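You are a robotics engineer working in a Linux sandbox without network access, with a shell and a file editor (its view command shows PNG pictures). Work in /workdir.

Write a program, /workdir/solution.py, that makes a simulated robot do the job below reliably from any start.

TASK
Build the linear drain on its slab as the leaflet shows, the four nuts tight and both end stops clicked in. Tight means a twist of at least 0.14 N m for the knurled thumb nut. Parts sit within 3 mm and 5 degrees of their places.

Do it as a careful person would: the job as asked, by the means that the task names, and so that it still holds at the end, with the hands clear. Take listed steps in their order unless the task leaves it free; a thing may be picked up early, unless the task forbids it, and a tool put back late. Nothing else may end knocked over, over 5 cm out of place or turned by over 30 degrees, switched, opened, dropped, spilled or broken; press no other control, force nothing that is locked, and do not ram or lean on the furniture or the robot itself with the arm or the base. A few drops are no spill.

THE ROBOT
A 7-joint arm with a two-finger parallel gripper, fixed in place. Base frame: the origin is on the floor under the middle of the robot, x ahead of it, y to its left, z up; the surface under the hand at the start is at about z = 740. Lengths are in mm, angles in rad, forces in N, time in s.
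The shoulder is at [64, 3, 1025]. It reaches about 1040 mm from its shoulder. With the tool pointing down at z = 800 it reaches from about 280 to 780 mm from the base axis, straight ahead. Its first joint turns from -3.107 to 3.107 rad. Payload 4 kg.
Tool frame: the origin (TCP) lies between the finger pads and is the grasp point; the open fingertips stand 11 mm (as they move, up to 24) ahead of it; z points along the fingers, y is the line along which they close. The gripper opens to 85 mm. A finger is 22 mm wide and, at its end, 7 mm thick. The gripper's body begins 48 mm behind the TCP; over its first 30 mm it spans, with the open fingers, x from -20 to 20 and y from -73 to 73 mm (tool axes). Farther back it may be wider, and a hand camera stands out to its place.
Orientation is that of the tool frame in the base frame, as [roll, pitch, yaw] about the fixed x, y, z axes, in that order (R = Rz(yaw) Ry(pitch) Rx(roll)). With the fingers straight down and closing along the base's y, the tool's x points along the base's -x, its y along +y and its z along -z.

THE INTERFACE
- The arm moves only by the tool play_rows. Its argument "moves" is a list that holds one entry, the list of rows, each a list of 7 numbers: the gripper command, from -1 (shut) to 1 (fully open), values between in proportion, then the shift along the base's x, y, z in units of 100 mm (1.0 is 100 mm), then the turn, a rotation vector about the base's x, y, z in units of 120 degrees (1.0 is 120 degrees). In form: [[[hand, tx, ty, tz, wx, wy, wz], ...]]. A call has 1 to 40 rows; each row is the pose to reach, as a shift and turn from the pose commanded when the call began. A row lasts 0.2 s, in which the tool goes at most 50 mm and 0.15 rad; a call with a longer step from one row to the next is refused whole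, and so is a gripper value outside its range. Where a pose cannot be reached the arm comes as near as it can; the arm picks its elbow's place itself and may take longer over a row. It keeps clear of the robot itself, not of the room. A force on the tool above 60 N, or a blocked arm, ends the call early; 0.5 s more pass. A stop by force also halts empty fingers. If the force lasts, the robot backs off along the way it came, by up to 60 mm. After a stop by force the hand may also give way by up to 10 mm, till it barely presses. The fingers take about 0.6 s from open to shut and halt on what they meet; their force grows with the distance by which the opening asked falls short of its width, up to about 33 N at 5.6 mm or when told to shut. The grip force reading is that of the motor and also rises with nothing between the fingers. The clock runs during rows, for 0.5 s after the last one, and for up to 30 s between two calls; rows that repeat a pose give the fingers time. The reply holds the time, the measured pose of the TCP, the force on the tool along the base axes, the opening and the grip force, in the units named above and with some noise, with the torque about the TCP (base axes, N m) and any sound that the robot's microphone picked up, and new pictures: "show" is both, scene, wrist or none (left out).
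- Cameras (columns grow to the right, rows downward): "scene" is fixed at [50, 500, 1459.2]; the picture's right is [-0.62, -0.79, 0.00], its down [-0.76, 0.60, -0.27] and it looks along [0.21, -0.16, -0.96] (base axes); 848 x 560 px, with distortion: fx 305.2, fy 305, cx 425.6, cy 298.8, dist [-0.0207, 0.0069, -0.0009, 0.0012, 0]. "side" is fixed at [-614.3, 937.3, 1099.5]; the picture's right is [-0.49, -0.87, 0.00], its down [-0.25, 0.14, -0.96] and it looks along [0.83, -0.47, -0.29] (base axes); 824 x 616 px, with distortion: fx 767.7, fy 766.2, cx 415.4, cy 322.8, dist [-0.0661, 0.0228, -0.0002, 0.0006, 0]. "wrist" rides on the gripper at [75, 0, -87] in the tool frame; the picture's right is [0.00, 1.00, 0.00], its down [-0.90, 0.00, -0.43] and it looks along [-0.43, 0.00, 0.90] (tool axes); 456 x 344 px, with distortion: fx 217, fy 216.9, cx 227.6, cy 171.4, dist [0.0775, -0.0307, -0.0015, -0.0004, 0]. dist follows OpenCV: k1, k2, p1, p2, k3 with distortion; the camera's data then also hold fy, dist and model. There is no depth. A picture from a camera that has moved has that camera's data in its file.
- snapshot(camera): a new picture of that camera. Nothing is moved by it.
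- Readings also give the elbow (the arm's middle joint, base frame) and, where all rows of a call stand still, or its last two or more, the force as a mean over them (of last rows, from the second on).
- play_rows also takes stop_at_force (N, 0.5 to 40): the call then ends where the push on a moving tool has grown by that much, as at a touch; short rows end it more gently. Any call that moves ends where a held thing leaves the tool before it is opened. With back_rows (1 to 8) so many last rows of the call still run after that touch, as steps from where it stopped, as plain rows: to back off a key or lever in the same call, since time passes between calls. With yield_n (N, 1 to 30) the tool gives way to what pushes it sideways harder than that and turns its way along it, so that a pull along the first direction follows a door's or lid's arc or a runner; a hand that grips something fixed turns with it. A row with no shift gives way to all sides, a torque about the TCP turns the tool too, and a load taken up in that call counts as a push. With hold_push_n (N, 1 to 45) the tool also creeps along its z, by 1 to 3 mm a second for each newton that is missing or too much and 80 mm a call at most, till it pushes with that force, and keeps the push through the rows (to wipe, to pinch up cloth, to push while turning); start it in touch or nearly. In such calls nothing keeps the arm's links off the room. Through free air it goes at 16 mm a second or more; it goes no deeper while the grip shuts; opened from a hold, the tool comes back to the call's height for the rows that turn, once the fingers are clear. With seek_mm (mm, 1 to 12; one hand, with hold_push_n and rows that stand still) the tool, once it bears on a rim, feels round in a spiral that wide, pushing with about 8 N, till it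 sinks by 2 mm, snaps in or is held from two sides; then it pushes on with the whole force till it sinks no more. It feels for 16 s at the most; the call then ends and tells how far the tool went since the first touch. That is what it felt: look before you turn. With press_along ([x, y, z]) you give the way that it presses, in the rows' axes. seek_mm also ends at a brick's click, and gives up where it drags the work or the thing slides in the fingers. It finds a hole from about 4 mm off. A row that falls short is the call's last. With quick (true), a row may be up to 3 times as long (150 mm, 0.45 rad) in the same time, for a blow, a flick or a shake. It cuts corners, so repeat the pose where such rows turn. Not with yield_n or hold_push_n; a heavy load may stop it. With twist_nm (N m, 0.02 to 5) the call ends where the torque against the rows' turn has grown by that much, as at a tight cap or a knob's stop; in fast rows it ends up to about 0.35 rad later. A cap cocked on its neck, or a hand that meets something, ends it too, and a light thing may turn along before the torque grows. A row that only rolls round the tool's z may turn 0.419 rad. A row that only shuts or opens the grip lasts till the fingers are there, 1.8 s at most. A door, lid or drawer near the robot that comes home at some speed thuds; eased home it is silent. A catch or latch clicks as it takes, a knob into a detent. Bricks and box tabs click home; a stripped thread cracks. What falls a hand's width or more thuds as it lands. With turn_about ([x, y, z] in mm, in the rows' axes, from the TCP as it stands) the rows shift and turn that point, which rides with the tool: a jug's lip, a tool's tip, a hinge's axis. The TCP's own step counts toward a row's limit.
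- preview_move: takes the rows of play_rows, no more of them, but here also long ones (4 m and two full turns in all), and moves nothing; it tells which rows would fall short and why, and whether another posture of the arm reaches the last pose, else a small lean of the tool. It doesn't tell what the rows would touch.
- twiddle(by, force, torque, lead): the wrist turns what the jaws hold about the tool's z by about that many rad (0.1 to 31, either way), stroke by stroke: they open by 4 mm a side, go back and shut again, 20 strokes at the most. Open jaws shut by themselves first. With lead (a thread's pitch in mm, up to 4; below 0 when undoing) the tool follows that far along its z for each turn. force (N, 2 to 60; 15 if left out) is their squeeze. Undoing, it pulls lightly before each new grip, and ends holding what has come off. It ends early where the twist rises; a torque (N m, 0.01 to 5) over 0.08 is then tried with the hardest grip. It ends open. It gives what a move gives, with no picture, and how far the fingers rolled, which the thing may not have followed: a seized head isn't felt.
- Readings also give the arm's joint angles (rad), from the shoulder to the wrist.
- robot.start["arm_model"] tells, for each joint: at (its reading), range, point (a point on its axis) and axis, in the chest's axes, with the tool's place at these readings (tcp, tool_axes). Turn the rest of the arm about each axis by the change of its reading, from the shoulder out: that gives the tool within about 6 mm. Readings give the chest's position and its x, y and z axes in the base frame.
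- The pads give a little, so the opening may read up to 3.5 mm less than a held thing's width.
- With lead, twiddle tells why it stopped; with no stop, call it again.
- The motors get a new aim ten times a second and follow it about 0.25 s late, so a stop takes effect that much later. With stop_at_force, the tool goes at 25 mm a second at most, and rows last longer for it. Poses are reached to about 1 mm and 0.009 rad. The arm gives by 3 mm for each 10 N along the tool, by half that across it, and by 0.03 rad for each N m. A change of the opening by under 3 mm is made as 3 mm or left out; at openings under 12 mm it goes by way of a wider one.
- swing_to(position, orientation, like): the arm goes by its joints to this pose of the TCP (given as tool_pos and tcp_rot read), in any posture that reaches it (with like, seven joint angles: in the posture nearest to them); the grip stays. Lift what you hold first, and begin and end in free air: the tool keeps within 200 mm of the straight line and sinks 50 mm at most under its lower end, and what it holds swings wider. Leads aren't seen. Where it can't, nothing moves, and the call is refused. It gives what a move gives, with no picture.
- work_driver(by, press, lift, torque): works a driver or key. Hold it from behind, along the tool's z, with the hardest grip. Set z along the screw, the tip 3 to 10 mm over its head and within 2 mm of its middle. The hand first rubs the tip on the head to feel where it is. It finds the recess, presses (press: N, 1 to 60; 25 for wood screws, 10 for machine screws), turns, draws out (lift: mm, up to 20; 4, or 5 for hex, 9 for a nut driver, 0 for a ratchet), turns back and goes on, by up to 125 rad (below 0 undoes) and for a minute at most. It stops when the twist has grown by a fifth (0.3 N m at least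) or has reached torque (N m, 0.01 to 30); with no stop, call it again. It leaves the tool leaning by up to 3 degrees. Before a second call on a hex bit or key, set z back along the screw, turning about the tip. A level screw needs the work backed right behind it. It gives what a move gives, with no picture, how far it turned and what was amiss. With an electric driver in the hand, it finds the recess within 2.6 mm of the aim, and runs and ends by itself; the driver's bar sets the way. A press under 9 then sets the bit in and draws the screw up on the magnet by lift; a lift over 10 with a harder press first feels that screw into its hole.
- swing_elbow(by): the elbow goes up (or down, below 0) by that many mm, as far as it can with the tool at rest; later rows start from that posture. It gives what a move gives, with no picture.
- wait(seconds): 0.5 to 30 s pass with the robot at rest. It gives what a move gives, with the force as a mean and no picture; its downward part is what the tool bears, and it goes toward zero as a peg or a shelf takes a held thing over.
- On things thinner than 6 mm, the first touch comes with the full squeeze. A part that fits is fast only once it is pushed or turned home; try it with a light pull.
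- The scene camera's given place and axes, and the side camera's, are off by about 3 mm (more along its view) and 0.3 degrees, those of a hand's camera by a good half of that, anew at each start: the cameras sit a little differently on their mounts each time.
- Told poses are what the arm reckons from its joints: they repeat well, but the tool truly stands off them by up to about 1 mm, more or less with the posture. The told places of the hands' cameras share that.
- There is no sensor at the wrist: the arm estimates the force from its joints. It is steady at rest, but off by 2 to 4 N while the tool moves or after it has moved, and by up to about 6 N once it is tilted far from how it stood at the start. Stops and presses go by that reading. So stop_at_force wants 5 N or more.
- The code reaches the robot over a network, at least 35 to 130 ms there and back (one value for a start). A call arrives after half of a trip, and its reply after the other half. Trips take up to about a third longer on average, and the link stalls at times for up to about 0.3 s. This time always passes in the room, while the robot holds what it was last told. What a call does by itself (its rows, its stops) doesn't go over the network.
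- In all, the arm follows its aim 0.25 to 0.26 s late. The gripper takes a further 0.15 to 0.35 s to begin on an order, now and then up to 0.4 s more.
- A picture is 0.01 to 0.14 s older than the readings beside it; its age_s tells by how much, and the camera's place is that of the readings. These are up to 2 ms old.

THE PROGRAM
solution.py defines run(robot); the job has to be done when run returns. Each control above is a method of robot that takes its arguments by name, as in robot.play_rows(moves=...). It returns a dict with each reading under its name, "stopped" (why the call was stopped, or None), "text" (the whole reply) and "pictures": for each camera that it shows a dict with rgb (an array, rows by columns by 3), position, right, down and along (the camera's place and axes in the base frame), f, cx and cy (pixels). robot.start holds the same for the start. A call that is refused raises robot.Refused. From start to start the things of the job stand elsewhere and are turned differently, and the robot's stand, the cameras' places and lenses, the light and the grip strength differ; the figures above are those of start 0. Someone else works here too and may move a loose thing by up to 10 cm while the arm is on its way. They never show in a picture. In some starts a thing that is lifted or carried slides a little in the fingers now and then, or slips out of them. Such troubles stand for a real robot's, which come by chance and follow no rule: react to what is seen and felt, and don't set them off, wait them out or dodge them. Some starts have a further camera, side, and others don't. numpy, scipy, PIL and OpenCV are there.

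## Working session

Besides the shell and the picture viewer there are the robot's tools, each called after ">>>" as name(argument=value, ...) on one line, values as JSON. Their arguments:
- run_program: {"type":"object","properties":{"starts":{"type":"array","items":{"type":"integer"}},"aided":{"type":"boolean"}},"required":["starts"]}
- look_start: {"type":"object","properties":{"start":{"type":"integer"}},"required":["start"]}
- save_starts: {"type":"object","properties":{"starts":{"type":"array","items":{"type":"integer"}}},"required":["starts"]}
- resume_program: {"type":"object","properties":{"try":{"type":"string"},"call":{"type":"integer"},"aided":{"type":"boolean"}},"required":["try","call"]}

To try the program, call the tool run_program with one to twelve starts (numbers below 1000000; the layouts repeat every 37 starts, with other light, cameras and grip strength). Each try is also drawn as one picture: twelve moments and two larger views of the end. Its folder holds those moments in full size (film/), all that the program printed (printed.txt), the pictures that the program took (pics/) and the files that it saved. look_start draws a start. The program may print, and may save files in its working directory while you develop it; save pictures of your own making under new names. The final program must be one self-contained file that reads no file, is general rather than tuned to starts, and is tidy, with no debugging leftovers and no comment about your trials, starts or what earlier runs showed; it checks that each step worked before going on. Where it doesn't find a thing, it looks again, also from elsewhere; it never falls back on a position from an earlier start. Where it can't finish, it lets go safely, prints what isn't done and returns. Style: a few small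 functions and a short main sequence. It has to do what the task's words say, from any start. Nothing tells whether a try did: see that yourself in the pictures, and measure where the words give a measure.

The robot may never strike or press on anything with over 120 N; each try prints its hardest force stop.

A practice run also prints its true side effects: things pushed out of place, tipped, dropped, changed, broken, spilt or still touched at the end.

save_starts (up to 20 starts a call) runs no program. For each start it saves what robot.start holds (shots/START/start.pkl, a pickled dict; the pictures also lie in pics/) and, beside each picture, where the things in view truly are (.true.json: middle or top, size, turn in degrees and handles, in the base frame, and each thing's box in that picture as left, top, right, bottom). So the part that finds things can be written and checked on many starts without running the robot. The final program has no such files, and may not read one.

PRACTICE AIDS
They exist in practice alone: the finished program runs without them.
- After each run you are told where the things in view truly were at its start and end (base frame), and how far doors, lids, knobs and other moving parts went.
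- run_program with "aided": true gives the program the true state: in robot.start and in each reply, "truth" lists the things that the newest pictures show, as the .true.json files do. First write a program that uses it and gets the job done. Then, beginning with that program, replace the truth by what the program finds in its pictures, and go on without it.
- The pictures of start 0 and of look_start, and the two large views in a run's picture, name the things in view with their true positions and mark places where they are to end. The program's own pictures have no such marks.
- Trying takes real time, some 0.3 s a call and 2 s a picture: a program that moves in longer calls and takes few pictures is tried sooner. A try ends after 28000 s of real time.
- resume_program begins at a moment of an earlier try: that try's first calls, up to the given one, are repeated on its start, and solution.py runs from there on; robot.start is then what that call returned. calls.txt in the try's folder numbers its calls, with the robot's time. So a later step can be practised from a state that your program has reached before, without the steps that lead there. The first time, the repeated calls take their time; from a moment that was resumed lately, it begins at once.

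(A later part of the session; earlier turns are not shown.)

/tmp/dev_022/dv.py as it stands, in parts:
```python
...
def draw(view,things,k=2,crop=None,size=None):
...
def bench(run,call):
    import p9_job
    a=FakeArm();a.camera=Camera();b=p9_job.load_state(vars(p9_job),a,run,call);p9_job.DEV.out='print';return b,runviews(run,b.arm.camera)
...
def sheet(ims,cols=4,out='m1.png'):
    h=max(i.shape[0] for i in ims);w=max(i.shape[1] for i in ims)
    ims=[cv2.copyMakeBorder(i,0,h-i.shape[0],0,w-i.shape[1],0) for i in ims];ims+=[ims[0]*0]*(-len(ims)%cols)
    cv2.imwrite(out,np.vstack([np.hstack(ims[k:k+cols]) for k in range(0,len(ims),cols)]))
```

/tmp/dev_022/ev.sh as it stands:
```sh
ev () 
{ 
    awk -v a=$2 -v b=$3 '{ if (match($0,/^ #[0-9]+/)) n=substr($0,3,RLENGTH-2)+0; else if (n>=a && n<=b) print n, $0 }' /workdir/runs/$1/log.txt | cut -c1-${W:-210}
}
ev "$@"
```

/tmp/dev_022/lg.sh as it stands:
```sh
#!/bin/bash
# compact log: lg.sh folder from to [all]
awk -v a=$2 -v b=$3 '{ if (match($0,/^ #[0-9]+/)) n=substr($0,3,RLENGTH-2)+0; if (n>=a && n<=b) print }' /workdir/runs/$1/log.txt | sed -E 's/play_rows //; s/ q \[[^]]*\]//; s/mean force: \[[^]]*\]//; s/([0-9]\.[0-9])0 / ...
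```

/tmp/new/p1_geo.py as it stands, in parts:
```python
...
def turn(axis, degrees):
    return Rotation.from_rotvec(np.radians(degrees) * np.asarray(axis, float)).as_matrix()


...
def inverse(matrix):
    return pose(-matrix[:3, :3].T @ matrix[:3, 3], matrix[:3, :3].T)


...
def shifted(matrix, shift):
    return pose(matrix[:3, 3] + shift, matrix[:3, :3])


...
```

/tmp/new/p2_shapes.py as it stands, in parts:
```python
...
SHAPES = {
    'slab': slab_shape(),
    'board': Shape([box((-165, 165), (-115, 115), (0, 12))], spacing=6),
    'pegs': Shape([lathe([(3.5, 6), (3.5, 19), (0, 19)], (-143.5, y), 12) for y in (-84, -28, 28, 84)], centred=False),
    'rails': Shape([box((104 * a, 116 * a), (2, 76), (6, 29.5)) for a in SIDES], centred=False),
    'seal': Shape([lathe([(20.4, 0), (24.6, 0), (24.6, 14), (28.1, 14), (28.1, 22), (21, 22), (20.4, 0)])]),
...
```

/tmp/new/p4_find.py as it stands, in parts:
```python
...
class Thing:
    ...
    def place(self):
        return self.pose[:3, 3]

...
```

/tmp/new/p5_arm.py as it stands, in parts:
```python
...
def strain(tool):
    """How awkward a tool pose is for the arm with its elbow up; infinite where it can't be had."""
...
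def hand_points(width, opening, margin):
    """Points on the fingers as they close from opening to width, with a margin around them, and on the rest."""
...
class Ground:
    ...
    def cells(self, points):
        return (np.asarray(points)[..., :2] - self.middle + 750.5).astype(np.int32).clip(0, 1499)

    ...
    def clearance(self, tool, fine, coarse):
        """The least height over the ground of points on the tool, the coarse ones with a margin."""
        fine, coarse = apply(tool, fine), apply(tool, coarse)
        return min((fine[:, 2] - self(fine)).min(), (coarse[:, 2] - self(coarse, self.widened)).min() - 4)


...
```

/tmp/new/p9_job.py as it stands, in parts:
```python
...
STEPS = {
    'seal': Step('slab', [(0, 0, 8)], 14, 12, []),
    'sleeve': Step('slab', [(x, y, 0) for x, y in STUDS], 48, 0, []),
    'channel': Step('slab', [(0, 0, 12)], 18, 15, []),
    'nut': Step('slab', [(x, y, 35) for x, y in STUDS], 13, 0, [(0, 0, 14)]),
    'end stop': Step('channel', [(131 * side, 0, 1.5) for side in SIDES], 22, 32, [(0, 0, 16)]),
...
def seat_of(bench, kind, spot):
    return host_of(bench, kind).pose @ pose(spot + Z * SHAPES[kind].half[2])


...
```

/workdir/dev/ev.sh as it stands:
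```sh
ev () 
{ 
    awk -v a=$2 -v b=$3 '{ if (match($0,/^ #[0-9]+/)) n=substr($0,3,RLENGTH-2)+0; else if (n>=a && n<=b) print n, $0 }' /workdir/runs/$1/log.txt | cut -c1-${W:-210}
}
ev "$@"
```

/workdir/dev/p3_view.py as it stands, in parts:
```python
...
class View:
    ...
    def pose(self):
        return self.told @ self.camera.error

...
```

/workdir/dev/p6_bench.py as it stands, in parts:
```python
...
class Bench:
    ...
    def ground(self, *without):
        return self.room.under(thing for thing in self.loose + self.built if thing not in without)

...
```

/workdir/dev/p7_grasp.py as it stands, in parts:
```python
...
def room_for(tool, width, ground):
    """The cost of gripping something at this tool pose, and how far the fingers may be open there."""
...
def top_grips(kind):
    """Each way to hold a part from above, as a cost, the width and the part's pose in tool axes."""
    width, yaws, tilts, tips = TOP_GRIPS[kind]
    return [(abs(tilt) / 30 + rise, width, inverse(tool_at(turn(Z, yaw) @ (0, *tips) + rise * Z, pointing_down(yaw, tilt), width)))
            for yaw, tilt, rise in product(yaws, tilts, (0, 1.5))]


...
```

```bash
cd /workdir/dev; W=190 bash ev.sh 026_start140 440 492; echo ----; W=190 bash ev.sh 026_start1014 470 560 | head -60
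```

```text
441 anew <bridge [608.1 120.6 761.4] z[0.5 0.87 0.] x-104.1 s0.72> <bridge [608.1 120.6 761.4] z[0.5 0.87 -0.] x-119.9 s0.73>
441 refit <bridge [608.1 120.6 761.4] z[0.5 0.87 0.] x-104.1 s0.72> [0.32 0.93 -0.01 0. -0. 0.03]
441 turning <bridge [608.1 120.6 761.4] z[0.5 0.87 0.] x-104.1 s0.72> 4.72 51 65 tool [0.87 -0.5 -0. -0.21 -0.37 -0.91] <bridge [607.8 119.6 767.2] z[-0. 0. 1.] x-90.0 s1.00> [0. 0.91 -0.42]
443 refit <bridge [608.1 120.4 761.4] z[0.5 0.87 -0.] x76.0 s0.81> [0.07 -0.18 -0.05 -0. 0. 0.08]
443 refit <bridge [608.1 120.5 761.4] z[0.5 0.87 0.] x-104.1 s0.82> [0. 0.13 0.06 0. -0. -0.04]
449 held bridge [-0.12 0.04 1.24 1.32] 0.90 [-1.87 0. 3.45 0.93] 0.92
454 anew <bridge [608.1 119.1 767.2] z[0. -0. 1.] x-89.7 s0.79> <bridge [606.4 119.1 767.2] z[-0. 0. 1.] x90.3 s0.79>
454 refit <bridge [608.1 119.1 767.2] z[0. -0. 1.] x-89.7 s0.79> [0.33 -0.51 -0. 0. 0. 0.29]
454 building <bridge [608.1 119.1 767.2] z[0. -0. 1.] x-89.7 s0.79> 0.05 30 30 0.29 45.19
456 refit <bridge [608.2 119.5 767.1] z[-0. 0. 1.] x-90.1 s0.84> [0.12 0.31 -0.05 -0. -0. -0.37]
456 refit <bridge [608.2 119.2 767.1] z[0. -0. 1.] x-90.0 s0.86> [-0.05 -0.26 -0.03 0. 0. 0.1]
462 held bridge [-0.74 -0.08 0.3 0.09] 0.70 [-0.74 -0.08 0.3 0.09] 0.70
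462 host [0.55 0.67 0.17 -0.03] 0.73 1332.37
464 lowered [-0.06 -0.02 -0.24]
468 inspected bridge [-0.29 0.36 0.11 0.1] 1.05
468 heard 
471 pressed 0.57
472 STATE 472 built 16 loose 4 cpu 154
474 refit <carrier [238.5 594.8 757.4] z[0. -0. 1.] x45.0 s0.93> [0.14 0.76 0.01 0. 0. 0.23]
474 NO GRASP <carrier [238.5 594.8 757.4] z[0. -0. 1.] x45.0 s0.93>
476 refit <carrier [238.8 594.8 757.4] z[-0. 0. 1.] x45.0 s0.92> [0.27 0.05 0.01 -0. -0. -0.04]
476 NO GRASP <carrier [238.8 594.8 757.4] z[-0. 0. 1.] x45.0 s0.92>
478 refit <carrier [238.8 594.8 757.3] z[0. -0. 1.] x45.0 s0.93> [0.01 -0.01 -0.04 0. 0. 0.04]
478 NO GRASP <carrier [238.8 594.8 757.3] z[0. -0. 1.] x45.0 s0.93>
480 refit <carrier [238.8 594.8 757.3] z[-0. 0. 1.] x45.0 s0.93> [-0.02 -0.02 -0.01 -0. -0. 0.]
480 NO GRASP <carrier [238.8 594.8 757.3] z[-0. 0. 1.] x45.0 s0.93>
482 refit <carrier [238.8 594.8 757.3] z[0. -0. 1.] x45.0 s0.93> [-0.01 0. 0. 0. 0. -0.]
482 NO GRASP <carrier [238.8 594.8 757.3] z[0. -0. 1.] x45.0 s0.93>
484 refit <carrier [238.8 594.6 757.4] z[-0. 0. 1.] x45.0 s0.92> [0.01 -0.2 0.03 -0. -0. 0.]
484 NO GRASP <carrier [238.8 594.6 757.4] z[-0. 0. 1.] x45.0 s0.92>
486 refit <carrier [238.6 594.8 757.4] z[0. -0. 1.] x45.0 s0.93> [-0.21 0.18 0.02 0. 0. -0.02]
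486 NO GRASP <carrier [238.6 594.8 757.4] z[0. -0. 1.] x45.0 s0.93>
488 refit <carrier [238.5 594.8 757.4] z[-0. 0. 1.] x45.0 s0.92> [-0. 0.01 0. -0. -0. 0.]
488 NO GRASP <carrier [238.5 594.8 757.4] z[-0. 0. 1.] x45.0 s0.92>
488 MISHAP there is no way to grip the carrier
490 relocated [-0.18 -0.12 0.08 -0. -0. -0.01] 0.88
492 refit <carrier [238.5 594.6 757.4] z[0. -0. 1.] x45.0 s0.91> [-0.02 -0.21 -0. 0. 0. 0.03]
492 NO GRASP <carrier [238.5 594.6 757.4] z[0. -0. 1.] x45.0 s0.91>
----
470 refit <bridge [552.4 214. 767.2] z[0. 0. 1.] x120.2 s0.80> [-0.05 0.72 -0.02 -0. 0. -0.12]
470 refit <bridge [552.6 213.5 767.1] z[-0. -0. 1.] x120.2 s0.86> [0.17 -0.58 -0.05 0. -0. -0.04]
476 held bridge [-0.49 0.04 1.59 0.47] 0.78 [-0.49 0.04 1.59 0.47] 0.78
476 host [0.17 0.52 0.01 0.02] 0.76 1319.47
478 lowered [-0.17 0.07 -1.14]
482 inspected bridge [0.31 0.6 0. 0.37] 1.02
482 heard 
485 pressed 0.62
486 STATE 486 built 16 loose 4 cpu 129
488 refit <carrier [131.4 595.1 757.6] z[0. 0. 1.] x45.5 s0.87> [0.32 0.26 -0.1 -0. 0. 0.24]
488 building <carrier [131.4 595.1 757.6] z[0. 0. 1.] x45.5 s0.87> 0.19 60 60 45.48 135.21
490 refit <carrier [131.6 594.8 755.1] z[0.04 -0.04 1.] x45.4 s1.04> [0.25 -0.26 -2.51 2.24 2.5 -0.12]
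490 refit <carrier [131.6 595.2 757.4] z[-0. 0. 1.] x45.5 s0.90> [-0.08 0.36 2.31 -2.24 -2.5 0.13]
495 MISHAP the carrier is not in the fingers
499 relocated [0.13 -0.61 0. 0. -0. 0.06] 0.80
501 inspected carrier [0.67 0.59 -0.03 -0.19] 0.31
503 inspected carrier [-4.77 0.61 0.07 0.07] 0.55
507 found carrier [119.31 463.12 749.43] 0.42 <carrier [158.1 551. 757.7] z[-0. 0. 1.] x72.2 s0.72>
507 found carrier [386.11 311.32 769.75] 0.40 <carrier [289.5 422.6 824.3] z[-0. -0. 1.] x135.3 s0.73>
507 found carrier [473.51 394.12 769.75] 0.27 <carrier [360.2 486. 823.4] z[0.11 0.11 0.99] x135.2 s0.82>
509 refit <carrier [360.3 491.1 823.6] z[-0. -0. 1.] x135.2 s0.58> [0.02 5.13 0.14 6.11 -6.01 -0.01]
509 building <carrier [360.3 491.1 823.6] z[-0. -0. 1.] x135.2 s0.58> 0.30 60 60 -44.85 135.21
511 refit <carrier [360.9 491.7 824.1] z[0. 0. 1.] x135.1 s0.61> [0.61 0.61 0.54 -0. 0. -0.01]
511 refit <carrier [362. 489. 818.] z[-0. -0. 1.] x135.1 s0.62> [1.14 -2.75 -6.15 0. -0. 0.]
514 short [6.55 4.65 0.79]
514 MISHAP the carrier is not in the fingers
516 short [-6.2 -4.95 -0.6]
518 relocated [1. 0.51 0.02 0. -0. 0.65] 0.20
520 refit <carrier [365.4 490.5 817.9] z[0. 0. 1.] x136.1 s0.18> [3.36 1.56 -0.1 -0. 0. 0.97]
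520 found carrier [139.98 499.73 749.43] 0.38 <carrier [162.5 556.4 757.8] z[-0. 0. 1.] x75.3 s0.65>
520 found carrier [489.58 412.33 769.75] 0.37 <carrier [387.5 497.8 813.6] z[0. -0. 1.] x135.7 s0.50>
520 found carrier [181.38 642.33 761.82] 0.26 <carrier [157.6 537.4 757.8] z[-0. 0. 1.] x75.3 s0.64>
520 found carrier [374.58 334.13 769.75] 0.21 <carrier [304.8 426.7 815.5] z[-0. -0. 1.] x135.8 s0.71>
520 found carrier [282.58 614.73 769.75] 0.18 <carrier [164.2 562.8 757.8] z[-0. 0. 1.] x75.3 s0.62>
520 found carrier [420.58 485.93 769.75] 0.10 <carrier [343.3 389.3 815.5] z[-0. -0. 1.] x135.8 s0.67>
520 found carrier [420.58 398.53 828.55] 0.05 <carrier [321. 411. 815.5] z[-0. -0. 1.] x135.8 s0.72>
520 NO GRASP <carrier [365.4 490.5 817.9] z[0. 0. 1.] x136.1 s0.18>
544 found carrier [188.08 646.98 761.82] 0.47 <carrier [161.8 555.2 757.7] z[-0. 0. 1.] x75.1 s0.73>
544 found carrier [142.08 458.38 749.43] 0.32 <carrier [162.1 555.2 759.9] z[-0.15 0.04 0.99] x75.1 s0.78>
544 found carrier [602.08 -89.02 749.43] 0.30 <carrier [0. 0. 0.] z[0. 0. 1.] x0.0 s0.00>
544 found carrier [698.68 357.18 749.43] 0.23 <carrier [0. 0. 0.] z[0. 0. 1.] x0.0 s0.00>
544 found carrier [160.48 559.58 749.43] 0.18 <carrier [162. 554.9 760.2] z[-0.15 0.03 0.99] x75.2 s0.78>
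544 found carrier [445.68 481.38 749.43] 0.17 <carrier [423.7 476.6 765.7] z[-0. 0. 1.] x135.8 s0.46>
544 found carrier [606.68 76.58 749.43] 0.16 <carrier [0. 0. 0.] z[0. 0. 1.] x0.0 s0.00>
544 found carrier [652.68 435.38 749.43] 0.10 <carrier [0. 0. 0.] z[0. 0. 1.] x0.0 s0.00>
544 found carrier [510.08 -15.42 749.43] 0.07 <carrier [0. 0. 0.] z[0. 0. 1.] x0.0 s0.00>
546 refit <carrier [161.4 554.1 757.7] z[0. -0. 1.] x75.1 s0.70> [-0.71 -1.16 -2.19 2.25 8.31 -0.05]
546 NO GRASP <carrier [161.4 554.1 757.7] z[0. -0. 1.] x75.1 s0.70>
548 refit <carrier [161.2 553.8 757.7] z[-0. 0. 1.] x75.1 s0.70> [-0.18 -0.29 -0. -0. -0. 0.02]
548 NO GRASP <carrier [161.2 553.8 757.7] z[-0. 0. 1.] x75.1 s0.70>
550 refit <carrier [161.1 553.5 757.8] z[0. -0. 1.] x75.1 s0.71> [-0.16 -0.32 0.01 0. 0. 0.03]
550 NO GRASP <carrier [161.1 553.5 757.8] z[0. -0. 1.] x75.1 s0.71>
552 refit <carrier [161.1 553.5 757.7] z[-0. 0. 1.] x75.1 s0.71> [0.01 0.05 -0. -0. -0. -0.01]
552 NO GRASP <carrier [161.1 553.5 757.7] z[-0. 0. 1.] x75.1 s0.71>
554 refit <carrier [161.2 553.4 757.8] z[0. -0. 1.] x75.1 s0.70> [0.08 -0.08 0. 0. 0. -0.]
554 NO GRASP <carrier [161.2 553.4 757.8] z[0. -0. 1.] x75.1 s0.70>
556 refit <carrier [161.1 553.7 757.7] z[-0. 0. 1.] x75.1 s0.71> [-0.02 0.29 -0. -0. -0. 0.02]
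556 NO GRASP <carrier [161.1 553.7 757.7] z[-0. 0. 1.] x75.1 s0.71>
558 refit <carrier [161. 553.7 757.8] z[0. -0. 1.] x75.1 s0.70> [-0.11 -0.02 0. 0. 0. 0.01]
558 NO GRASP <carrier [161. 553.7 757.8] z[0. -0. 1.] x75.1 s0.70>
```

```bash
cd /workdir/dev; ./lg.sh 026_start1014 488 500 all | cut -c1-220; cat > t56.py <<'E'
from dv import *
from p9_job import *
b,V=bench('026_start140',472)
print(b.loose); print([ (t.kind,t.place.round()) for t in b.boards]); print(b.slab)
t=[x for x in b.loose if x.kind=='carrier'][0]
g=b.ground(t)
seat=seat_of(b,'carrier',np.array(STEPS['carrier'].spots[0]))
for cost,width,held in top_grips('carrier'):
    tool=t.pose@inverse(held)
    print(cost,strain(tool),[round(float(g.clearance(tool,*hand_points(46,round(46+2*p),m))),1) for p,m in ((7,4),(5,2.5),(3.5,1.5),(2.5,.5))], [room_for(shifted(seat@pose(axes=turn(Z,y))@inverse(held),3*Z),46,g) for y in (0,180)])
c=g.cells(t.place);H=g.heights[c[1]-200:c[1]+200,c[0]-200:c[0]+200]
im=cv2.applyColorMap(((H-738)*6).clip(0,255).astype(np.uint8),cv2.COLORMAP_JET)[::-1]
sheet([cv2.resize(im,(690,690),interpolation=cv2.INTER_NEAREST),draw(V[474],[(t.shape,t.pose)],2)],2)
E
python3 t56.py
```

```text
 #488 {'show': 'wrist'} t1836.2 [124.8 541.2 896.3] F [-1.1 0.2 -1.8] w 85.3 g 0.1  
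refit <carrier [131.4 595.1 757.6] z[0. 0. 1.] x45.5 s0.87> [0.32 0.26 -0.1 -0. 0. 0.24]
building <carrier [131.4 595.1 757.6] z[0. 0. 1.] x45.5 s0.87> 0.19 60 60 45.48 135.21
 #489 t1839.8 [131.2 595.2 790.4] F [-0.6 0.2 -0.7] w 85.3 g 0.0 
 #490 {'show': 'wrist'} t1840.7 [131.2 595.3 790.7] F [-0.7 0.1 -0.8] w 85.3 g 0.1  
refit <carrier [131.6 594.8 755.1] z[0.04 -0.04 1.] x45.4 s1.04> [0.25 -0.26 -2.51 2.24 2.5 -0.12]
refit <carrier [131.6 595.2 757.4] z[-0. 0. 1.] x45.5 s0.90> [-0.08 0.36 2.31 -2.24 -2.5 0.13]
 #491 t1843.0 [131.2 595.3 790.6] F [-0.6 -0.1 -0.7] w 60.5 g 0.0  
 #492 {'stop_at_force': 8} t1844.6 [131.6 594.7 774.9] F [-0.5 -0.6 -0.8] w 60.5 g 0.0 
 #493 t1846.2 [131.7 594.7 775.9] F [-1.3 -0.4 -1.3] w 45.6 g 30.6  
 #494 t1847.5 [131.9 595.1 790.5] F [-0.9 0.6 -2.3] w 45.6 g 30.6 
 #495 t1850.3 [220.6 530.1 860.9] F [-1.6 -0.9 -0.6] w 1.7 g 2.4 stopped in row 11: the held thing left the tool; the commanded pose is now the measured one STOP
MISHAP the carrier is not in the fingers
 #496 t1852.2 [220.7 530. 861.1] F [-1.1 -0.9 -0.4] w 60.1 g 0.0  
 #497 t1853.8 [220.5 530.6 891.] F [-0.9 -0.1 -1.1] w 60.1 g 0.0 
 #498 t1857.0 [298.3 406.5 949.4] F [-1. 0.6 -2.1] w 84.8 g 0.0  
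 #499 {'show': 'wrist'} t1857.8 [298.3 406.5 949.3] F [-1. 0.6 -2.1] w 84.8 g 0.1  
relocated [0.13 -0.61 0. 0. -0. 0.06] 0.80
 #500 t1860.1 [298.9 407. 912.8] F [-2.1 -0.5 -2.2] w 84.8 g 0.1  
[<carrier [238.4 594.  757.4] z[-0.  0.  1.] x44.8 s0.99>, <strip [646.8 356.9 759.3] z[ 0. -0.  1.] x45.2 s0.86>, <strip [700.4 304.7 759.4] z[ 0. -0.  1.] x45.1 s0.86>, <strip [753.2 251.2 759.3] z[ 0. -0.  1.] x45.2 s0.87>]
[('board', array([155., 658., 747.])), ('board', array([616., 220., 747.]))]
<slab [396.4 453.3 761. ] z[0. 0. 1.] x-44.8 s1.01>
0.0 0.04749707747805018 [-28.0, -15.0, -15.1, -15.1] [(np.float64(0.16392959837615037), 60), (np.float64(0.1361292713387735), 60)]
1.5 0.04749707736516971 [-26.5, -13.5, -13.6, -13.6] [(np.float64(0.16392949067970985), 60), (np.float64(0.1361291376750333), 60)]
0.26666666666666666 0.05764544485050557 [-30.1, -17.0, -17.1, -17.1] [(np.float64(0.2385688548005286), 60), (np.float64(0.15249618836323403), 60)]
1.7666666666666666 0.057604357511766825 [-28.6, -15.5, -15.6, -15.6] [(np.float64(0.23764295557465898), 60), (np.float64(0.152431044353235), 60)]
0.5333333333333333 0.07689035095957512 [-30.7, -17.5, -17.6, -17.6] [(np.float64(0.44514800804654364), 60), (np.float64(0.1691567414738832), 60)]
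2.033333333333333 0.07673334810458605 [-29.2, -16.0, -16.1, -16.1] [(np.float64(0.4435239916482586), 60), (np.float64(0.16903050672952413), 60)]
0.0 1.4150480672910104 [-28.0, -15.0, -15.1, -15.1] [(np.float64(0.1361292713387735), 60), (np.float64(0.16392959837615037), 60)]
1.5 1.4150480644863457 [-26.5, -13.5, -13.6, -13.6] [(np.float64(0.1361291376750333), 60), (np.float64(0.1639294906797099), 60)]
0.26666666666666666 inf [-18.2, -18.4, -18.5, -18.5] [(np.float64(0.15249618836323403), 60), (np.float64(0.2385688548005286), 60)]
1.7666666666666666 inf [-16.7, -16.9, -17.0, -17.0] [(np.float64(0.152431044353235), 60), (np.float64(0.23764295557465898), 60)]
0.5333333333333333 inf [-22.8, -23.0, -23.1, -23.1] [(np.float64(0.1691567414738832), 60), (np.float64(0.4451480080465441), 60)]
2.033333333333333 inf [-21.3, -21.5, -21.6, -21.6] [(np.float64(0.16903050672952416), 60), (np.float64(0.44352399164825934), 60)]
```

View /workdir/dev/m1.png

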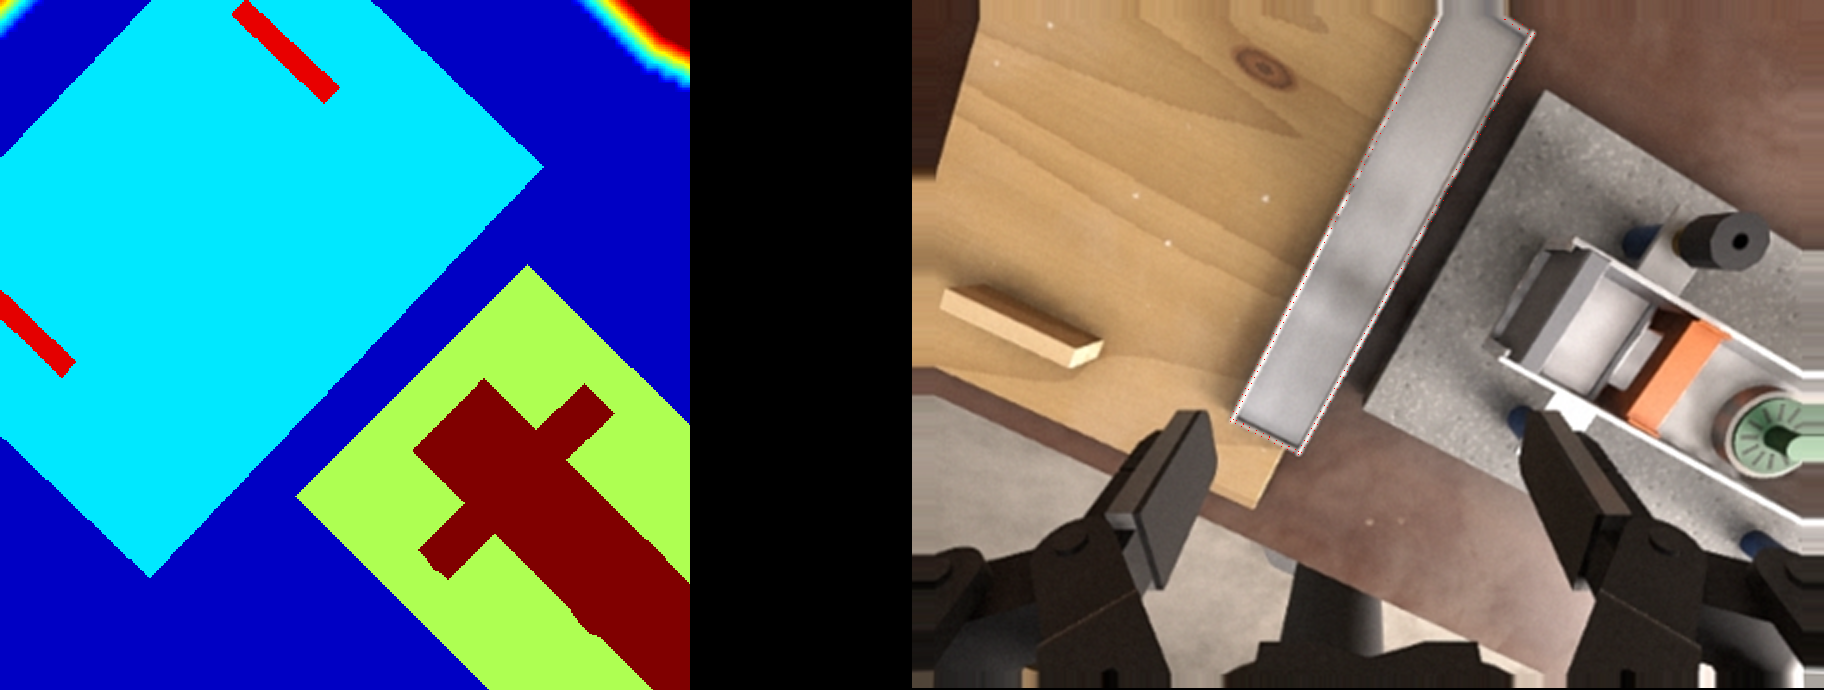

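```bash
cd /workdir/dev; cat p4_find.py; sed -n 1,400p p2_shapes.py
```

```text
from p3_view import *


# ---------------------------------------------------------------- finding things

TABLE = 740
COLOURS = {'slab': 'pale', 'sleeve': 'blue', 'sieve': 'green', 'bridge': 'orange', 'strip': 'stone',
           'channel': 'steel', 'carrier': 'steel', 'trap': 'white', 'seal': 'black', 'end stop': 'grey', 'nut': 'glossy'}
ROUND = ('seal', 'sleeve', 'nut', 'trap', 'sieve')
LARGE = ('slab', 'channel', 'carrier')
SURE = 0.74


class Thing:
    def __init__(self, kind, place, score=1.0):
        self.kind, self.shape, self.pose, self.score, self.tries = kind, SHAPES[kind], place, score, 0

    def __repr__(self): return f'<{self.kind} {self.place.round(1)} z{self.pose[:3, 2].round(2)} x{heading(self.pose[:3, 0]):.1f} s{self.score:.2f}>'  # DEV
    @property
    def place(self):
        return self.pose[:3, 3]

    def overlaps(self, other):
        return bool(np.all(np.abs(apply(inverse(self.pose), other.place)) < self.shape.half + 0.7 * other.shape.half.min()))


def rest_turns(kind):
    """The ways in which a thing of this kind may be lying about."""
    if kind in ROUND:
        tilts = (0, 23, 47, 71, 92) + (113, 135, 157, 180) * (kind != 'sleeve')
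        return [turn(Z, yaw) @ turn(Y, tilt) for tilt in tilts
                for yaw in np.linspace(0, 360, 1 + int(17.5 * np.sin(np.radians(tilt)) ** 0.5), endpoint=False)]
    faces = {'bridge': [turn(X, tilt) for tilt in (0, 28, -28, 90, -90, 180)] + [turn(Y, 90), turn(Y, -90)],
             'end stop': [turn(X, tilt) for tilt in (0, 35, -35, 90)] + [turn(Y, 90)], 'strip': [np.eye(3), turn(X, 90)]}
    return [turn(Z, yaw) @ face for face in faces.get(kind, [np.eye(3)]) for yaw in range(0, 180, 10 if kind in LARGE else 15)]


def resting(shape, axes, spots, ground):
    """Poses of a shape that is turned by axes and let down on the ground at each spot."""
    poses = np.tile(pose(axes=axes), (len(spots), 1, 1))
    poses[:, :2, 3] = spots
    body = np.r_[shape.points[::3], shape.corners[::1 + len(shape.corners) // 40]] @ axes.T * (0.8, 0.8, 1)
    poses[:, 2, 3] = (ground(poses[:, None, :3, 3] + body) - body[:, 2]).max(1)
    return poses


def levelled(kind, place):
    """The pose set level if it is nearly so, or else None."""
    axes = place[:3, :3]
    for normal in [axes[:, 2], unit(Z - axes[:, 2] * axes[2, 2])] if kind in ROUND else axes.T:
        if abs(normal[2]) > np.cos(np.radians(13)):
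            return nudged(place, np.r_[0, 0, 0, swing(normal * np.sign(normal[2]), Z)])
    return None


def grid(step, count):
    line = step * np.arange(-count, count + 1)
    return np.stack(np.meshgrid(line, line), -1).reshape(-1, 2)


def silhouette(view, thing):
    mask = np.zeros(view.free.shape, np.uint8)
    for quad in view.project(apply(thing.pose, thing.shape.quads)).clip(-3000, 3000):
        cv2.fillConvexPoly(mask, quad.round().astype(np.int32), 1)
    return mask


class Search:
    """Looks for things of one kind on some bases, leaving out what known things explain in the views."""

    def __init__(self, views, kind, ground, bases=(), known=()):
        self.views, self.kind, self.shape, self.ground, self.known = views, kind, SHAPES[kind], ground, list(bases)
        tints = [COLOURS[kind], 'brass' if kind == 'nut' else COLOURS[kind]]
        self.maps = [np.dstack([*map(view.tint, tints), view.free]).astype(np.float32) for view in views]
        for thing in known:
            self.explain(thing)

    def explain(self, thing):
        self.known.append(thing)
        for view, layers in zip(self.views, self.maps):
            layers[silhouette(view, thing) > 0] *= (0, 0, 0.3)

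    def colour_map(self, middle, reach, ceiling):
        """Seen from above, how the colour of this kind stands out around a place."""
        size = np.sort(self.shape.half)[1]
        step = max(3.5, size / 5)
        count = int((reach + 3 * size) / step)
        spots = (middle[:2] + grid(step, count)).reshape(2 * count + 1, -1, 2)
        points = np.dstack([spots, self.ground(spots) + min(self.shape.half[2], 12) + 4])
        total = sum(sample(layers, view.project(points)) for view, layers in zip(self.views, self.maps))
        allowed = (self.ground(spots, self.ground.inset) > -5) & (self.ground(spots) < ceiling)
        share = total @ (0.4, 0.6, 0) / (total[..., 2] + 0.3)
        strength = (ndimage.gaussian_filter(share * allowed, 0.65 * size / step)
                    - 0.8 * ndimage.gaussian_filter(share * (0.4 + 0.6 * allowed), 1.5 * size / step))
        inside = allowed & (np.linalg.norm(spots - middle[:2], axis=2) < reach)
        return points[inside], strength[inside]

    def rate(self, poses):
        """How well colours and edges agree with each of some poses that lie close together."""
        sums, middle = np.zeros((5, len(poses))), poses[len(poses) // 2]
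        for view, layers in self.near:
            eye = apply(inverse(middle), view.eye)
            first = self.shape.depth(eye, self.shape.probes)
            inside = np.isfinite(first)
            probes = eye + (self.shape.probes - eye) * np.where(inside, first, 1)[:, None]
            seen = sample(layers, view.project(apply(poses, probes)))
            own = np.where(probes[:, 2] < -4.1, seen[..., 1], seen[..., 0])
            sums[0] += own @ inside
            sums[1] += seen[..., 2] @ inside + 0.6 * seen[..., 0] @ ~inside
            index, _ = self.shape.edges(eye)
            index = index[::1 + len(index) // 70]
            pixels = view.project(apply(poses, self.shape.points[index]))
            u, v = (view.project(apply(poses, self.shape.points[index] + self.shape.stretches[index])) - pixels).T
            length, grain = np.hypot(u, v) + 1e-6, sample(view.grain, pixels).T
            sums[2] += ((grain[0] * (v * v - u * u) - grain[1] * 2 * u * v) / length).sum(0) / length.sum(0)
            sums[3] += (sample(view.free, pixels).T * length).sum(0) / length.sum(0)
        return sums[0] / (sums[1] + 15) + sums[2] / (sums[3] + 0.2)

    def sharpen(self, place, step):
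        """The best rated pose on ever finer grids of shifts and turns about the vertical."""
        for step in step / 2.5 ** np.arange(1, 4 if self.kind in LARGE else 2):
            turns = [turn(Z, k * np.degrees(step / self.shape.radius)) @ place[:3, :3] for k in (-1, 0, 1)]
            poses = np.concatenate([resting(self.shape, axes, place[:2, 3] + grid(step, 2), self.ground) for axes in turns])
            place = poses[self.rate(poses).argmax()]
        return place

    def focus(self, spot):
        """Picks the views that show a spot best."""
        around = spot + np.c_[grid(self.shape.radius / 2, 2), np.zeros(25)]
        worth = [view.sees(around).mean() ** 2 / np.linalg.norm(view.eye - spot) for view in self.views]
        self.near = [(self.views[k], self.maps[k]) for k in np.argsort(worth)[::-1][:4] if worth[k] > 0]
        return bool(self.near)

    def trial(self, place, slack, reaches=(4, 2), axes=np.eye(3)):
        """Fits a rough pose to the edges and scores it."""
        for reach in reaches:
            place, borne, _ = fit([view for view, _ in self.near], self.shape, place, slack, reach, self.known, axes)
        return Thing(self.kind, place, (borne * max(self.rate(place[None])[0], 0)) ** 0.5)

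    def settle(self, place):
        """The thing near a rough pose. It is taken to rest level unless it fits clearly better leaning."""
        lean = 3 if self.kind in LARGE else 9
        free = self.trial(place, (3, 3, 2.5, lean, lean, 8))
        sunk = resting(self.shape, free.pose[:3, :3], free.pose[None, :2, 3], self.ground)[0, 2, 3] - free.place[2]
        for level in (levelled(self.kind, place), levelled(self.kind, free.pose)):
            if level is not None:
                rest = resting(self.shape, level[:3, :3], level[None, :2, 3], self.ground)[0]
                down = abs(rest[2, 3] - level[2, 3]) < 6 and self.kind != 'channel'
                flat = self.trial(rest if down else level, (3, 3, 0.15 if down else 2, 0, 0, 8))
                if flat.score > free.score - (0.09 + 0.03 * np.clip(sunk - 1, 0, 5) if down else 0.04):
                    return flat
        return free

    def likeliest(self, turns, spot):
        """The best fitting thing that lies near a spot, turned about in one of some ways."""
        step, rough = self.shape.radius / 8, []
        for axes in turns:
            poses = resting(self.shape, axes, spot[:2] + grid(step, 7 if self.kind in LARGE else 4), self.ground)
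            rates = self.rate(poses)
            rough.append((rates.max(), poses[rates.argmax()]))
        rough.sort(key=lambda entry: -entry[0])
        things = [self.settle(self.sharpen(place, step)) for _, place in rough[:5]]
        return max(filter(self.credible, things), key=lambda thing: thing.score, default=Thing(self.kind, pose(), 0))

    def around(self, spot):
        """The best fitting thing near a spot. If it fits only fairly, it may be leaning on something."""
        if not self.focus(np.r_[spot[:2], self.ground(spot[None])[0] + 10]):
            return Thing(self.kind, pose(), 0)
        thing = self.likeliest(rest_turns(self.kind), spot)
        if self.kind in LARGE or not 0.45 < thing.score < (0.76 if self.kind in ROUND else 0.88):
            return thing
        leans = [turn(turn(Z, yaw) @ X, tilt) @ turn(Z, spin) @ thing.pose[:3, :3]
                 for yaw, tilt, spin in product(range(0, 360, 45), (16, 32), (-12, 0, 12))]
        leaning = self.likeliest(leans, thing.place)
        return leaning if leaning.score > max(thing.score + 0.08, 0.75) else thing

    def credible(self, thing):
        """A thing has to be on the bench and mostly in the pictures, and a lying nut has to show its brass stem."""
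        shown = np.any([view.sees(apply(thing.pose, self.shape.points)) for view, _ in self.near], 0).mean()
        stem = apply(thing.pose, np.c_[grid(4, 1), np.full(9, -9)])
        seen = sum(sample(layers, view.project(stem)).sum(0) for view, layers in self.near)
        brass = thing.kind != 'nut' or thing.pose[2, 2] > 0.8 or seen[1] > 0.15 * seen[2] + 0.5
        return brass and shown > 0.7 and self.ground(thing.place, self.ground.inset) > -10

    def find(self, count, middle, reach, least=SURE, refuted=(), ceiling=np.inf):
        """Up to count things within reach of a place, sought where their colour stands out most."""
        def trust(thing):
            return thing.score - 0.08 * sum(other.kind == thing.kind and other.overlaps(thing) for other in refuted)

        found, doubtful, tried = [], [], []
        while len(found) < count and len(tried) < 8 + count:
            spots, strength = self.colour_map(middle, reach, ceiling)
            for spot in tried:
                apart = np.linalg.norm(spots - spot, axis=1) / self.shape.radius
                strength *= np.select([apart < 0.7, apart < 2.2], [0, 0.7], 1)
            if strength.max(initial=0) < 0.04:
                break
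            thing = self.around(spots[strength.argmax()])
            note('found', self.kind, spots[strength.argmax()], round(strength.max(), 2), thing)  # DEV
            if trust(thing) > max(least, SURE) + 0.06:
                found.append(thing)
                self.explain(thing)
            else:
                tried.append(spots[strength.argmax()])
                doubtful.append(thing)
        for thing in sorted(doubtful, key=trust, reverse=True):
            if len(found) < count and thing.score > least and not any(thing.overlaps(other) for other in found):
                found.append(thing)
        return found
from p1_geo import *


# ---------------------------------------------------------------- what the things look like

SIDES = (1, -1)
STUDS = [(85 * a, 56.5 * b) for a in SIDES for b in SIDES]


def slab_shape():
    return Shape([box((-170, 170), (-95, 95), (-20, 0)), lathe([(31, 0), (31, 22), (25, 22), (25, 1.5), (0, 1.5)])]
                 + [lathe([(2.8, 0), (2.8, 48), (0, 48)], at, 12) for at in STUDS], spacing=4, centred=False)


def hole(radius, top, at=(0, 0)):
    return lathe([(radius + 0.05, top + 0.05), (radius, top + 0.05), (radius, top)], at)


def channel_shape():
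    rims = [box((-140, 140), (26 * a, 29 * a), (46.9, 47)) for a in SIDES]
    lugs = [box((x - 12, x + 12), (28 * np.sign(y), 68 * np.sign(y)), (22.9, 23)) for x, y in STUDS]
    walls = [box((-140, 140), (26 * a, 29 * a), (20, 46.9)) for a in SIDES]
    return Shape(rims + lugs + [hole(17, 23)] + [hole(4, 23, at) for at in STUDS],
                 walls + [box((-140, 140), (-26, 26), (20, 23)), lathe([(0, 0), (20, 0), (20, 20)])], 4, shiny=True)


def carrier_shape():
    def frame(low, high):
        return ([box((-125, 125), (21 * a, 23 * a), (low, high)) for a in SIDES]
                + [box((123 * a, 125 * a), (-21, 21), (low, high)) for a in SIDES])
    return Shape(frame(8.9, 9), frame(0, 8.9) + [box((-123, 123), (-21, 21), (0, 4.3))], 4, shiny=True)


def bridge_shape():
    return Shape([box((-8, 8), (-25.5, 25.5), (13.5, 23.5))]
                 + [box((-8, 8), (15 * a, 24.7 * a), (0, 13.5)) for a in SIDES]
                 + [box((-8, 8), (23.5 * a, 25.5 * a), (23.5, 27.5)) for a in SIDES])


SHAPES = {
    'slab': slab_shape(),
    'board': Shape([box((-165, 165), (-115, 115), (0, 12))], spacing=6),
    'pegs': Shape([lathe([(3.5, 6), (3.5, 19), (0, 19)], (-143.5, y), 12) for y in (-84, -28, 28, 84)], centred=False),
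    'rails': Shape([box((104 * a, 116 * a), (2, 76), (6, 29.5)) for a in SIDES], centred=False),
    'seal': Shape([lathe([(20.4, 0), (24.6, 0), (24.6, 14), (28.1, 14), (28.1, 22), (21, 22), (20.4, 0)])]),
    'sleeve': Shape([lathe([(3.6, 0), (8.9, 0), (8.9, 32), (3.6, 32), (3.6, 0)], sides=24)]),
    'channel': channel_shape(),
    'nut': Shape([lathe([(3.1, 0), (7.2, 0), (7.2, 10), (11.4, 10), (11.4, 28), (3.1, 28), (3.1, 0)], sides=24)]),
    'end stop': Shape([box((-5, 5), (-25.5, 25.5), (0, 32))]),
    'trap': Shape([lathe([(0, 0), (15.8, 0), (16.5, 2), (16.5, 17), (22.3, 17), (22.3, 27), (15, 27), (14, 24), (14, 3)])],
                  [lathe([(14, 3), (0, 3)])]),
    'sieve': Shape([lathe([(0, 0), (12.5, 0), (13.5, 15.6), (19.4, 15.6), (19.4, 18), (6, 18), (6, 30), (0, 30)])]),
    'bridge': bridge_shape(),
    'carrier': carrier_shape(),
    'strip': Shape([box((-39.5, 39.5), (-19.5, 19.5), (0, 12))]),
}


def fingertip(width):
    """How far the fingertips stand ahead of the TCP."""
    return 11 + 52 * (np.sqrt(1 - (width / 114.3 - 0.087) ** 2) - 0.755)


def finger_blocks(width):
    """Pads, fingers and their links in tool axes, as ranges of x, y and z."""
    tip, inner = fingertip(width), width / 2
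    spans = ((11, inner, inner + 7, tip - 38, tip), (11, inner + 7, inner + 10, tip - 9, tip - 5),
             (10, inner + 7, inner + 13.5, tip - 42, tip - 9), (12, inner + 3, inner + 34, -60, tip - 39),
             (20, 0, 64 + inner / 4, -95, tip - 72 + inner / 3))
    return [((-x, x), (a * y0, a * y1), (z0, z1)) for x, y0, y1, z0, z1 in spans for a in SIDES]


# The palm with the wrist, the camera, the box opposite it and the arm's own camera.
BODY_BLOCKS = [((-38, 38), (-38, 38), (-350, -80)), ((38, 98), (-14, 14), (-125, -80)),
               ((-54, -38), (-24, 24), (-124, -80)), ((38, 80), (-48, 48), (-168, -141))]
```

```bash
cd /workdir/dev; W=170 bash ev.sh 026_start17 596 688 | grep -v 's0.00>' | head -70; cat > t57.py <<'E'
from dv import *
from p9_job import *
b,V=bench('026_start1014',486)
b2,V2=bench('026_start17',int(sorted(glob.glob('/workdir/runs/026_start17/state*.pkl'))[-1][-8:-4]))
ims=[draw(V[507],[(SHAPES['carrier'],pose((360.2,486,823.4),turn(Z,135.2)))],1.4),draw(V[509],[(SHAPES['carrier'],pose((360.3,491,823.4),turn(Z,135.2)))],1.4),draw(V[546],[(SHAPES['carrier'],pose((161.4,554.1,757.7),turn(Z,75.1)))],1.4),draw(V2[685],[],1.4)]
sheet(ims,2)
E
python3 t57.py
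```

```text
597 refit <carrier [199.6 719.6 756.9] z[0. 0. 1.] x46.8 s0.78> [0.37 -0.1 0.03 -0. 0. 0.13]
597 building <carrier [199.6 719.6 756.9] z[0. 0. 1.] x46.8 s0.78> 2.26 60 60 46.82 135.37
599 refit <carrier [199.9 719.3 756.8] z[-0. -0. 1.] x46.9 s0.77> [0.3 -0.28 -0.15 0. -0. 0.09]
599 refit <carrier [199.6 719.4 756.7] z[0. 0. 1.] x46.7 s0.82> [-0.31 0.05 -0.08 -0. 0. -0.16]
604 MISHAP the carrier is not in the fingers
608 relocated [-0.12 0.4 -0.02 -0. -0. 0.02] 0.85
610 inspected carrier [1.79 -3.14 0.02 -0.16] 0.32
612 inspected carrier [-4.47 0.66 0.06 -0.06] 0.53
616 found carrier [213.77 738.63 761.02] 0.38 <carrier [338.4 650.9 814.3] z[0. 0. 1.] x135.3 s0.60>
616 found carrier [508.17 499.43 768.73] 0.38 <carrier [426. 564.3 814.2] z[0. 0. 1.] x135.3 s0.68>
616 found carrier [301.17 697.23 768.73] 0.27 <carrier [361.9 628. 814.2] z[0. 0. 1.] x135.2 s0.66>
616 found carrier [420.77 421.23 768.73] 0.27 <carrier [336.4 515.4 823.2] z[0. -0. 1.] x135.2 s0.73>
616 found carrier [443.77 577.63 768.73] 0.12 <carrier [416.8 571.9 823.4] z[-0. -0. 1.] x135.2 s0.62>
616 found carrier [227.57 623.63 768.73] 0.08 <carrier [336.4 515.4 823.2] z[-0. 0. 1.] x135.2 s0.73>
616 found carrier [158.57 453.43 748.49] 0.04 <carrier [281.8 569.7 823.3] z[0. -0. 1.] x135.1 s0.62>
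640 found carrier [264.18 788.53 761.02] 0.48 <carrier [199.2 720.1 756.5] z[0. 0. 1.] x46.8 s0.87>
642 refit <carrier [199.4 720.5 756.9] z[-0. -0. 1.] x46.8 s0.77> [0.12 0.4 0.42 0. -0. 0.04]
642 building <carrier [199.4 720.5 756.9] z[-0. -0. 1.] x46.8 s0.77> 2.47 60 60 46.84 135.36
644 refit <carrier [199.7 720.2 756.7] z[0. 0. 1.] x46.8 s0.81> [0.33 -0.31 -0.18 -0. 0. -0.]
644 refit <carrier [199.4 720.2 756.7] z[-0. -0. 1.] x46.7 s0.81> [-0.27 0.03 -0.04 0. -0. -0.12]
649 MISHAP the carrier is not in the fingers
653 relocated [-0.22 0.28 -0.06 -0. -0. 0.01] 0.86
655 inspected carrier [2. -3.43 0.02 -0.17] 0.33
657 inspected carrier [-4.46 0.69 0.05 -0.04] 0.52
661 found carrier [508.17 499.43 768.73] 0.38 <carrier [385.2 602.8 823.3] z[0. -0. 1.] x135.3 s0.71>
661 found carrier [213.77 734.03 761.02] 0.38 <carrier [192.1 707.8 757.] z[-0. 0. 1.] x48.1 s0.69>
661 found carrier [296.57 697.23 768.73] 0.27 <carrier [394.5 593.5 823.3] z[-0. -0. 1.] x135.3 s0.71>
661 found carrier [420.77 421.23 768.73] 0.27 <carrier [328.6 523.1 823.2] z[-0. -0. 1.] x135.3 s0.78>
661 found carrier [443.77 573.03 768.73] 0.12 <carrier [385.2 602.8 823.3] z[0. -0. 1.] x135.3 s0.71>
661 found carrier [227.57 623.63 768.73] 0.08 <carrier [336.6 515.2 823.1] z[-0. -0. 1.] x135.3 s0.79>
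661 found carrier [144.77 462.63 748.49] 0.04 <carrier [274.1 577.1 823.2] z[0. -0. 1.] x135.3 s0.66>
663 refit <carrier [332.4 516.3 823.4] z[0. 0. 1.] x135.3 s0.59> [-4.19 1.11 0.32 -0. 0. 0.04]
663 building <carrier [332.4 516.3 823.4] z[0. 0. 1.] x135.3 s0.59> 0.70 60 60 135.31 135.35
665 refit <carrier [332.3 516.2 822.5] z[-0. -0. 1.] x135.2 s0.56> [-0.11 -0.11 -0.88 0. -0. -0.12]
665 refit <carrier [333.3 515.6 821.2] z[0. 0. 1.] x135.3 s0.60> [1.04 -0.56 -1.37 -0. 0. 0.09]
668 MISHAP the carrier is not in the fingers
672 relocated [-0.51 0.42 -0.02 0. -0. 0.02] 0.86
674 refit <carrier [333.2 516.2 821.4] z[-0. -0. 1.] x135.3 s0.59> [-0.17 0.53 0.2 0. -0. 0.03]
674 building <carrier [333.2 516.2 821.4] z[-0. -0. 1.] x135.3 s0.59> 2.11 60 60 -44.68 135.35
676 refit <carrier [332.8 515.8 820.4] z[0. 0. 1.] x135.4 s0.54> [-0.33 -0.34 -0.95 -0. 0. 0.08]
676 refit <carrier [335.5 514.5 815.8] z[-0. -0. 1.] x135.3 s0.59> [2.7 -1.32 -4.58 0. -0. -0.11]
679 MISHAP the carrier is not in the fingers
683 relocated [-2.29 -1.88 0.01 0. -0. 0.28] 0.22
685 refit <carrier [333.2 513.2 817.8] z[0. 0. 1.] x136.3 s0.16> [-2.35 -1.32 2.02 -0. 0. 1.04]
685 found carrier [498.78 504.01 768.73] 0.38 <carrier [395.9 574.4 814.4] z[-0. -0. 1.] x135.6 s0.75>
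685 found carrier [406.78 398.21 768.73] 0.25 <carrier [320.8 489.9 803.4] z[-0. -0. 1.] x135.6 s0.42>
685 found carrier [204.38 591.41 768.73] 0.16 <carrier [273.1 526.3 764.7] z[0. -0. 1.] x135.6 s0.42>
685 found carrier [333.18 448.81 748.49] 0.10 <carrier [273.1 526.3 764.7] z[-0. 0. 1.] x135.6 s0.42>
685 found carrier [415.98 545.41 827.36] 0.06 <carrier [395.8 574.5 814.5] z[-0. -0. 1.] x135.6 s0.75>
685 NO GRASP <carrier [333.2 513.2 817.8] z[0. 0. 1.] x136.3 s0.16>
687 refit <carrier [396.5 574.7 814.5] z[0. 0. 1.] x135.5 s0.57> [0.72 0.23 -0.02 -0. 0. -0.04]
687 NO GRASP <carrier [396.5 574.7 814.5] z[0. 0. 1.] x135.5 s0.57>
```

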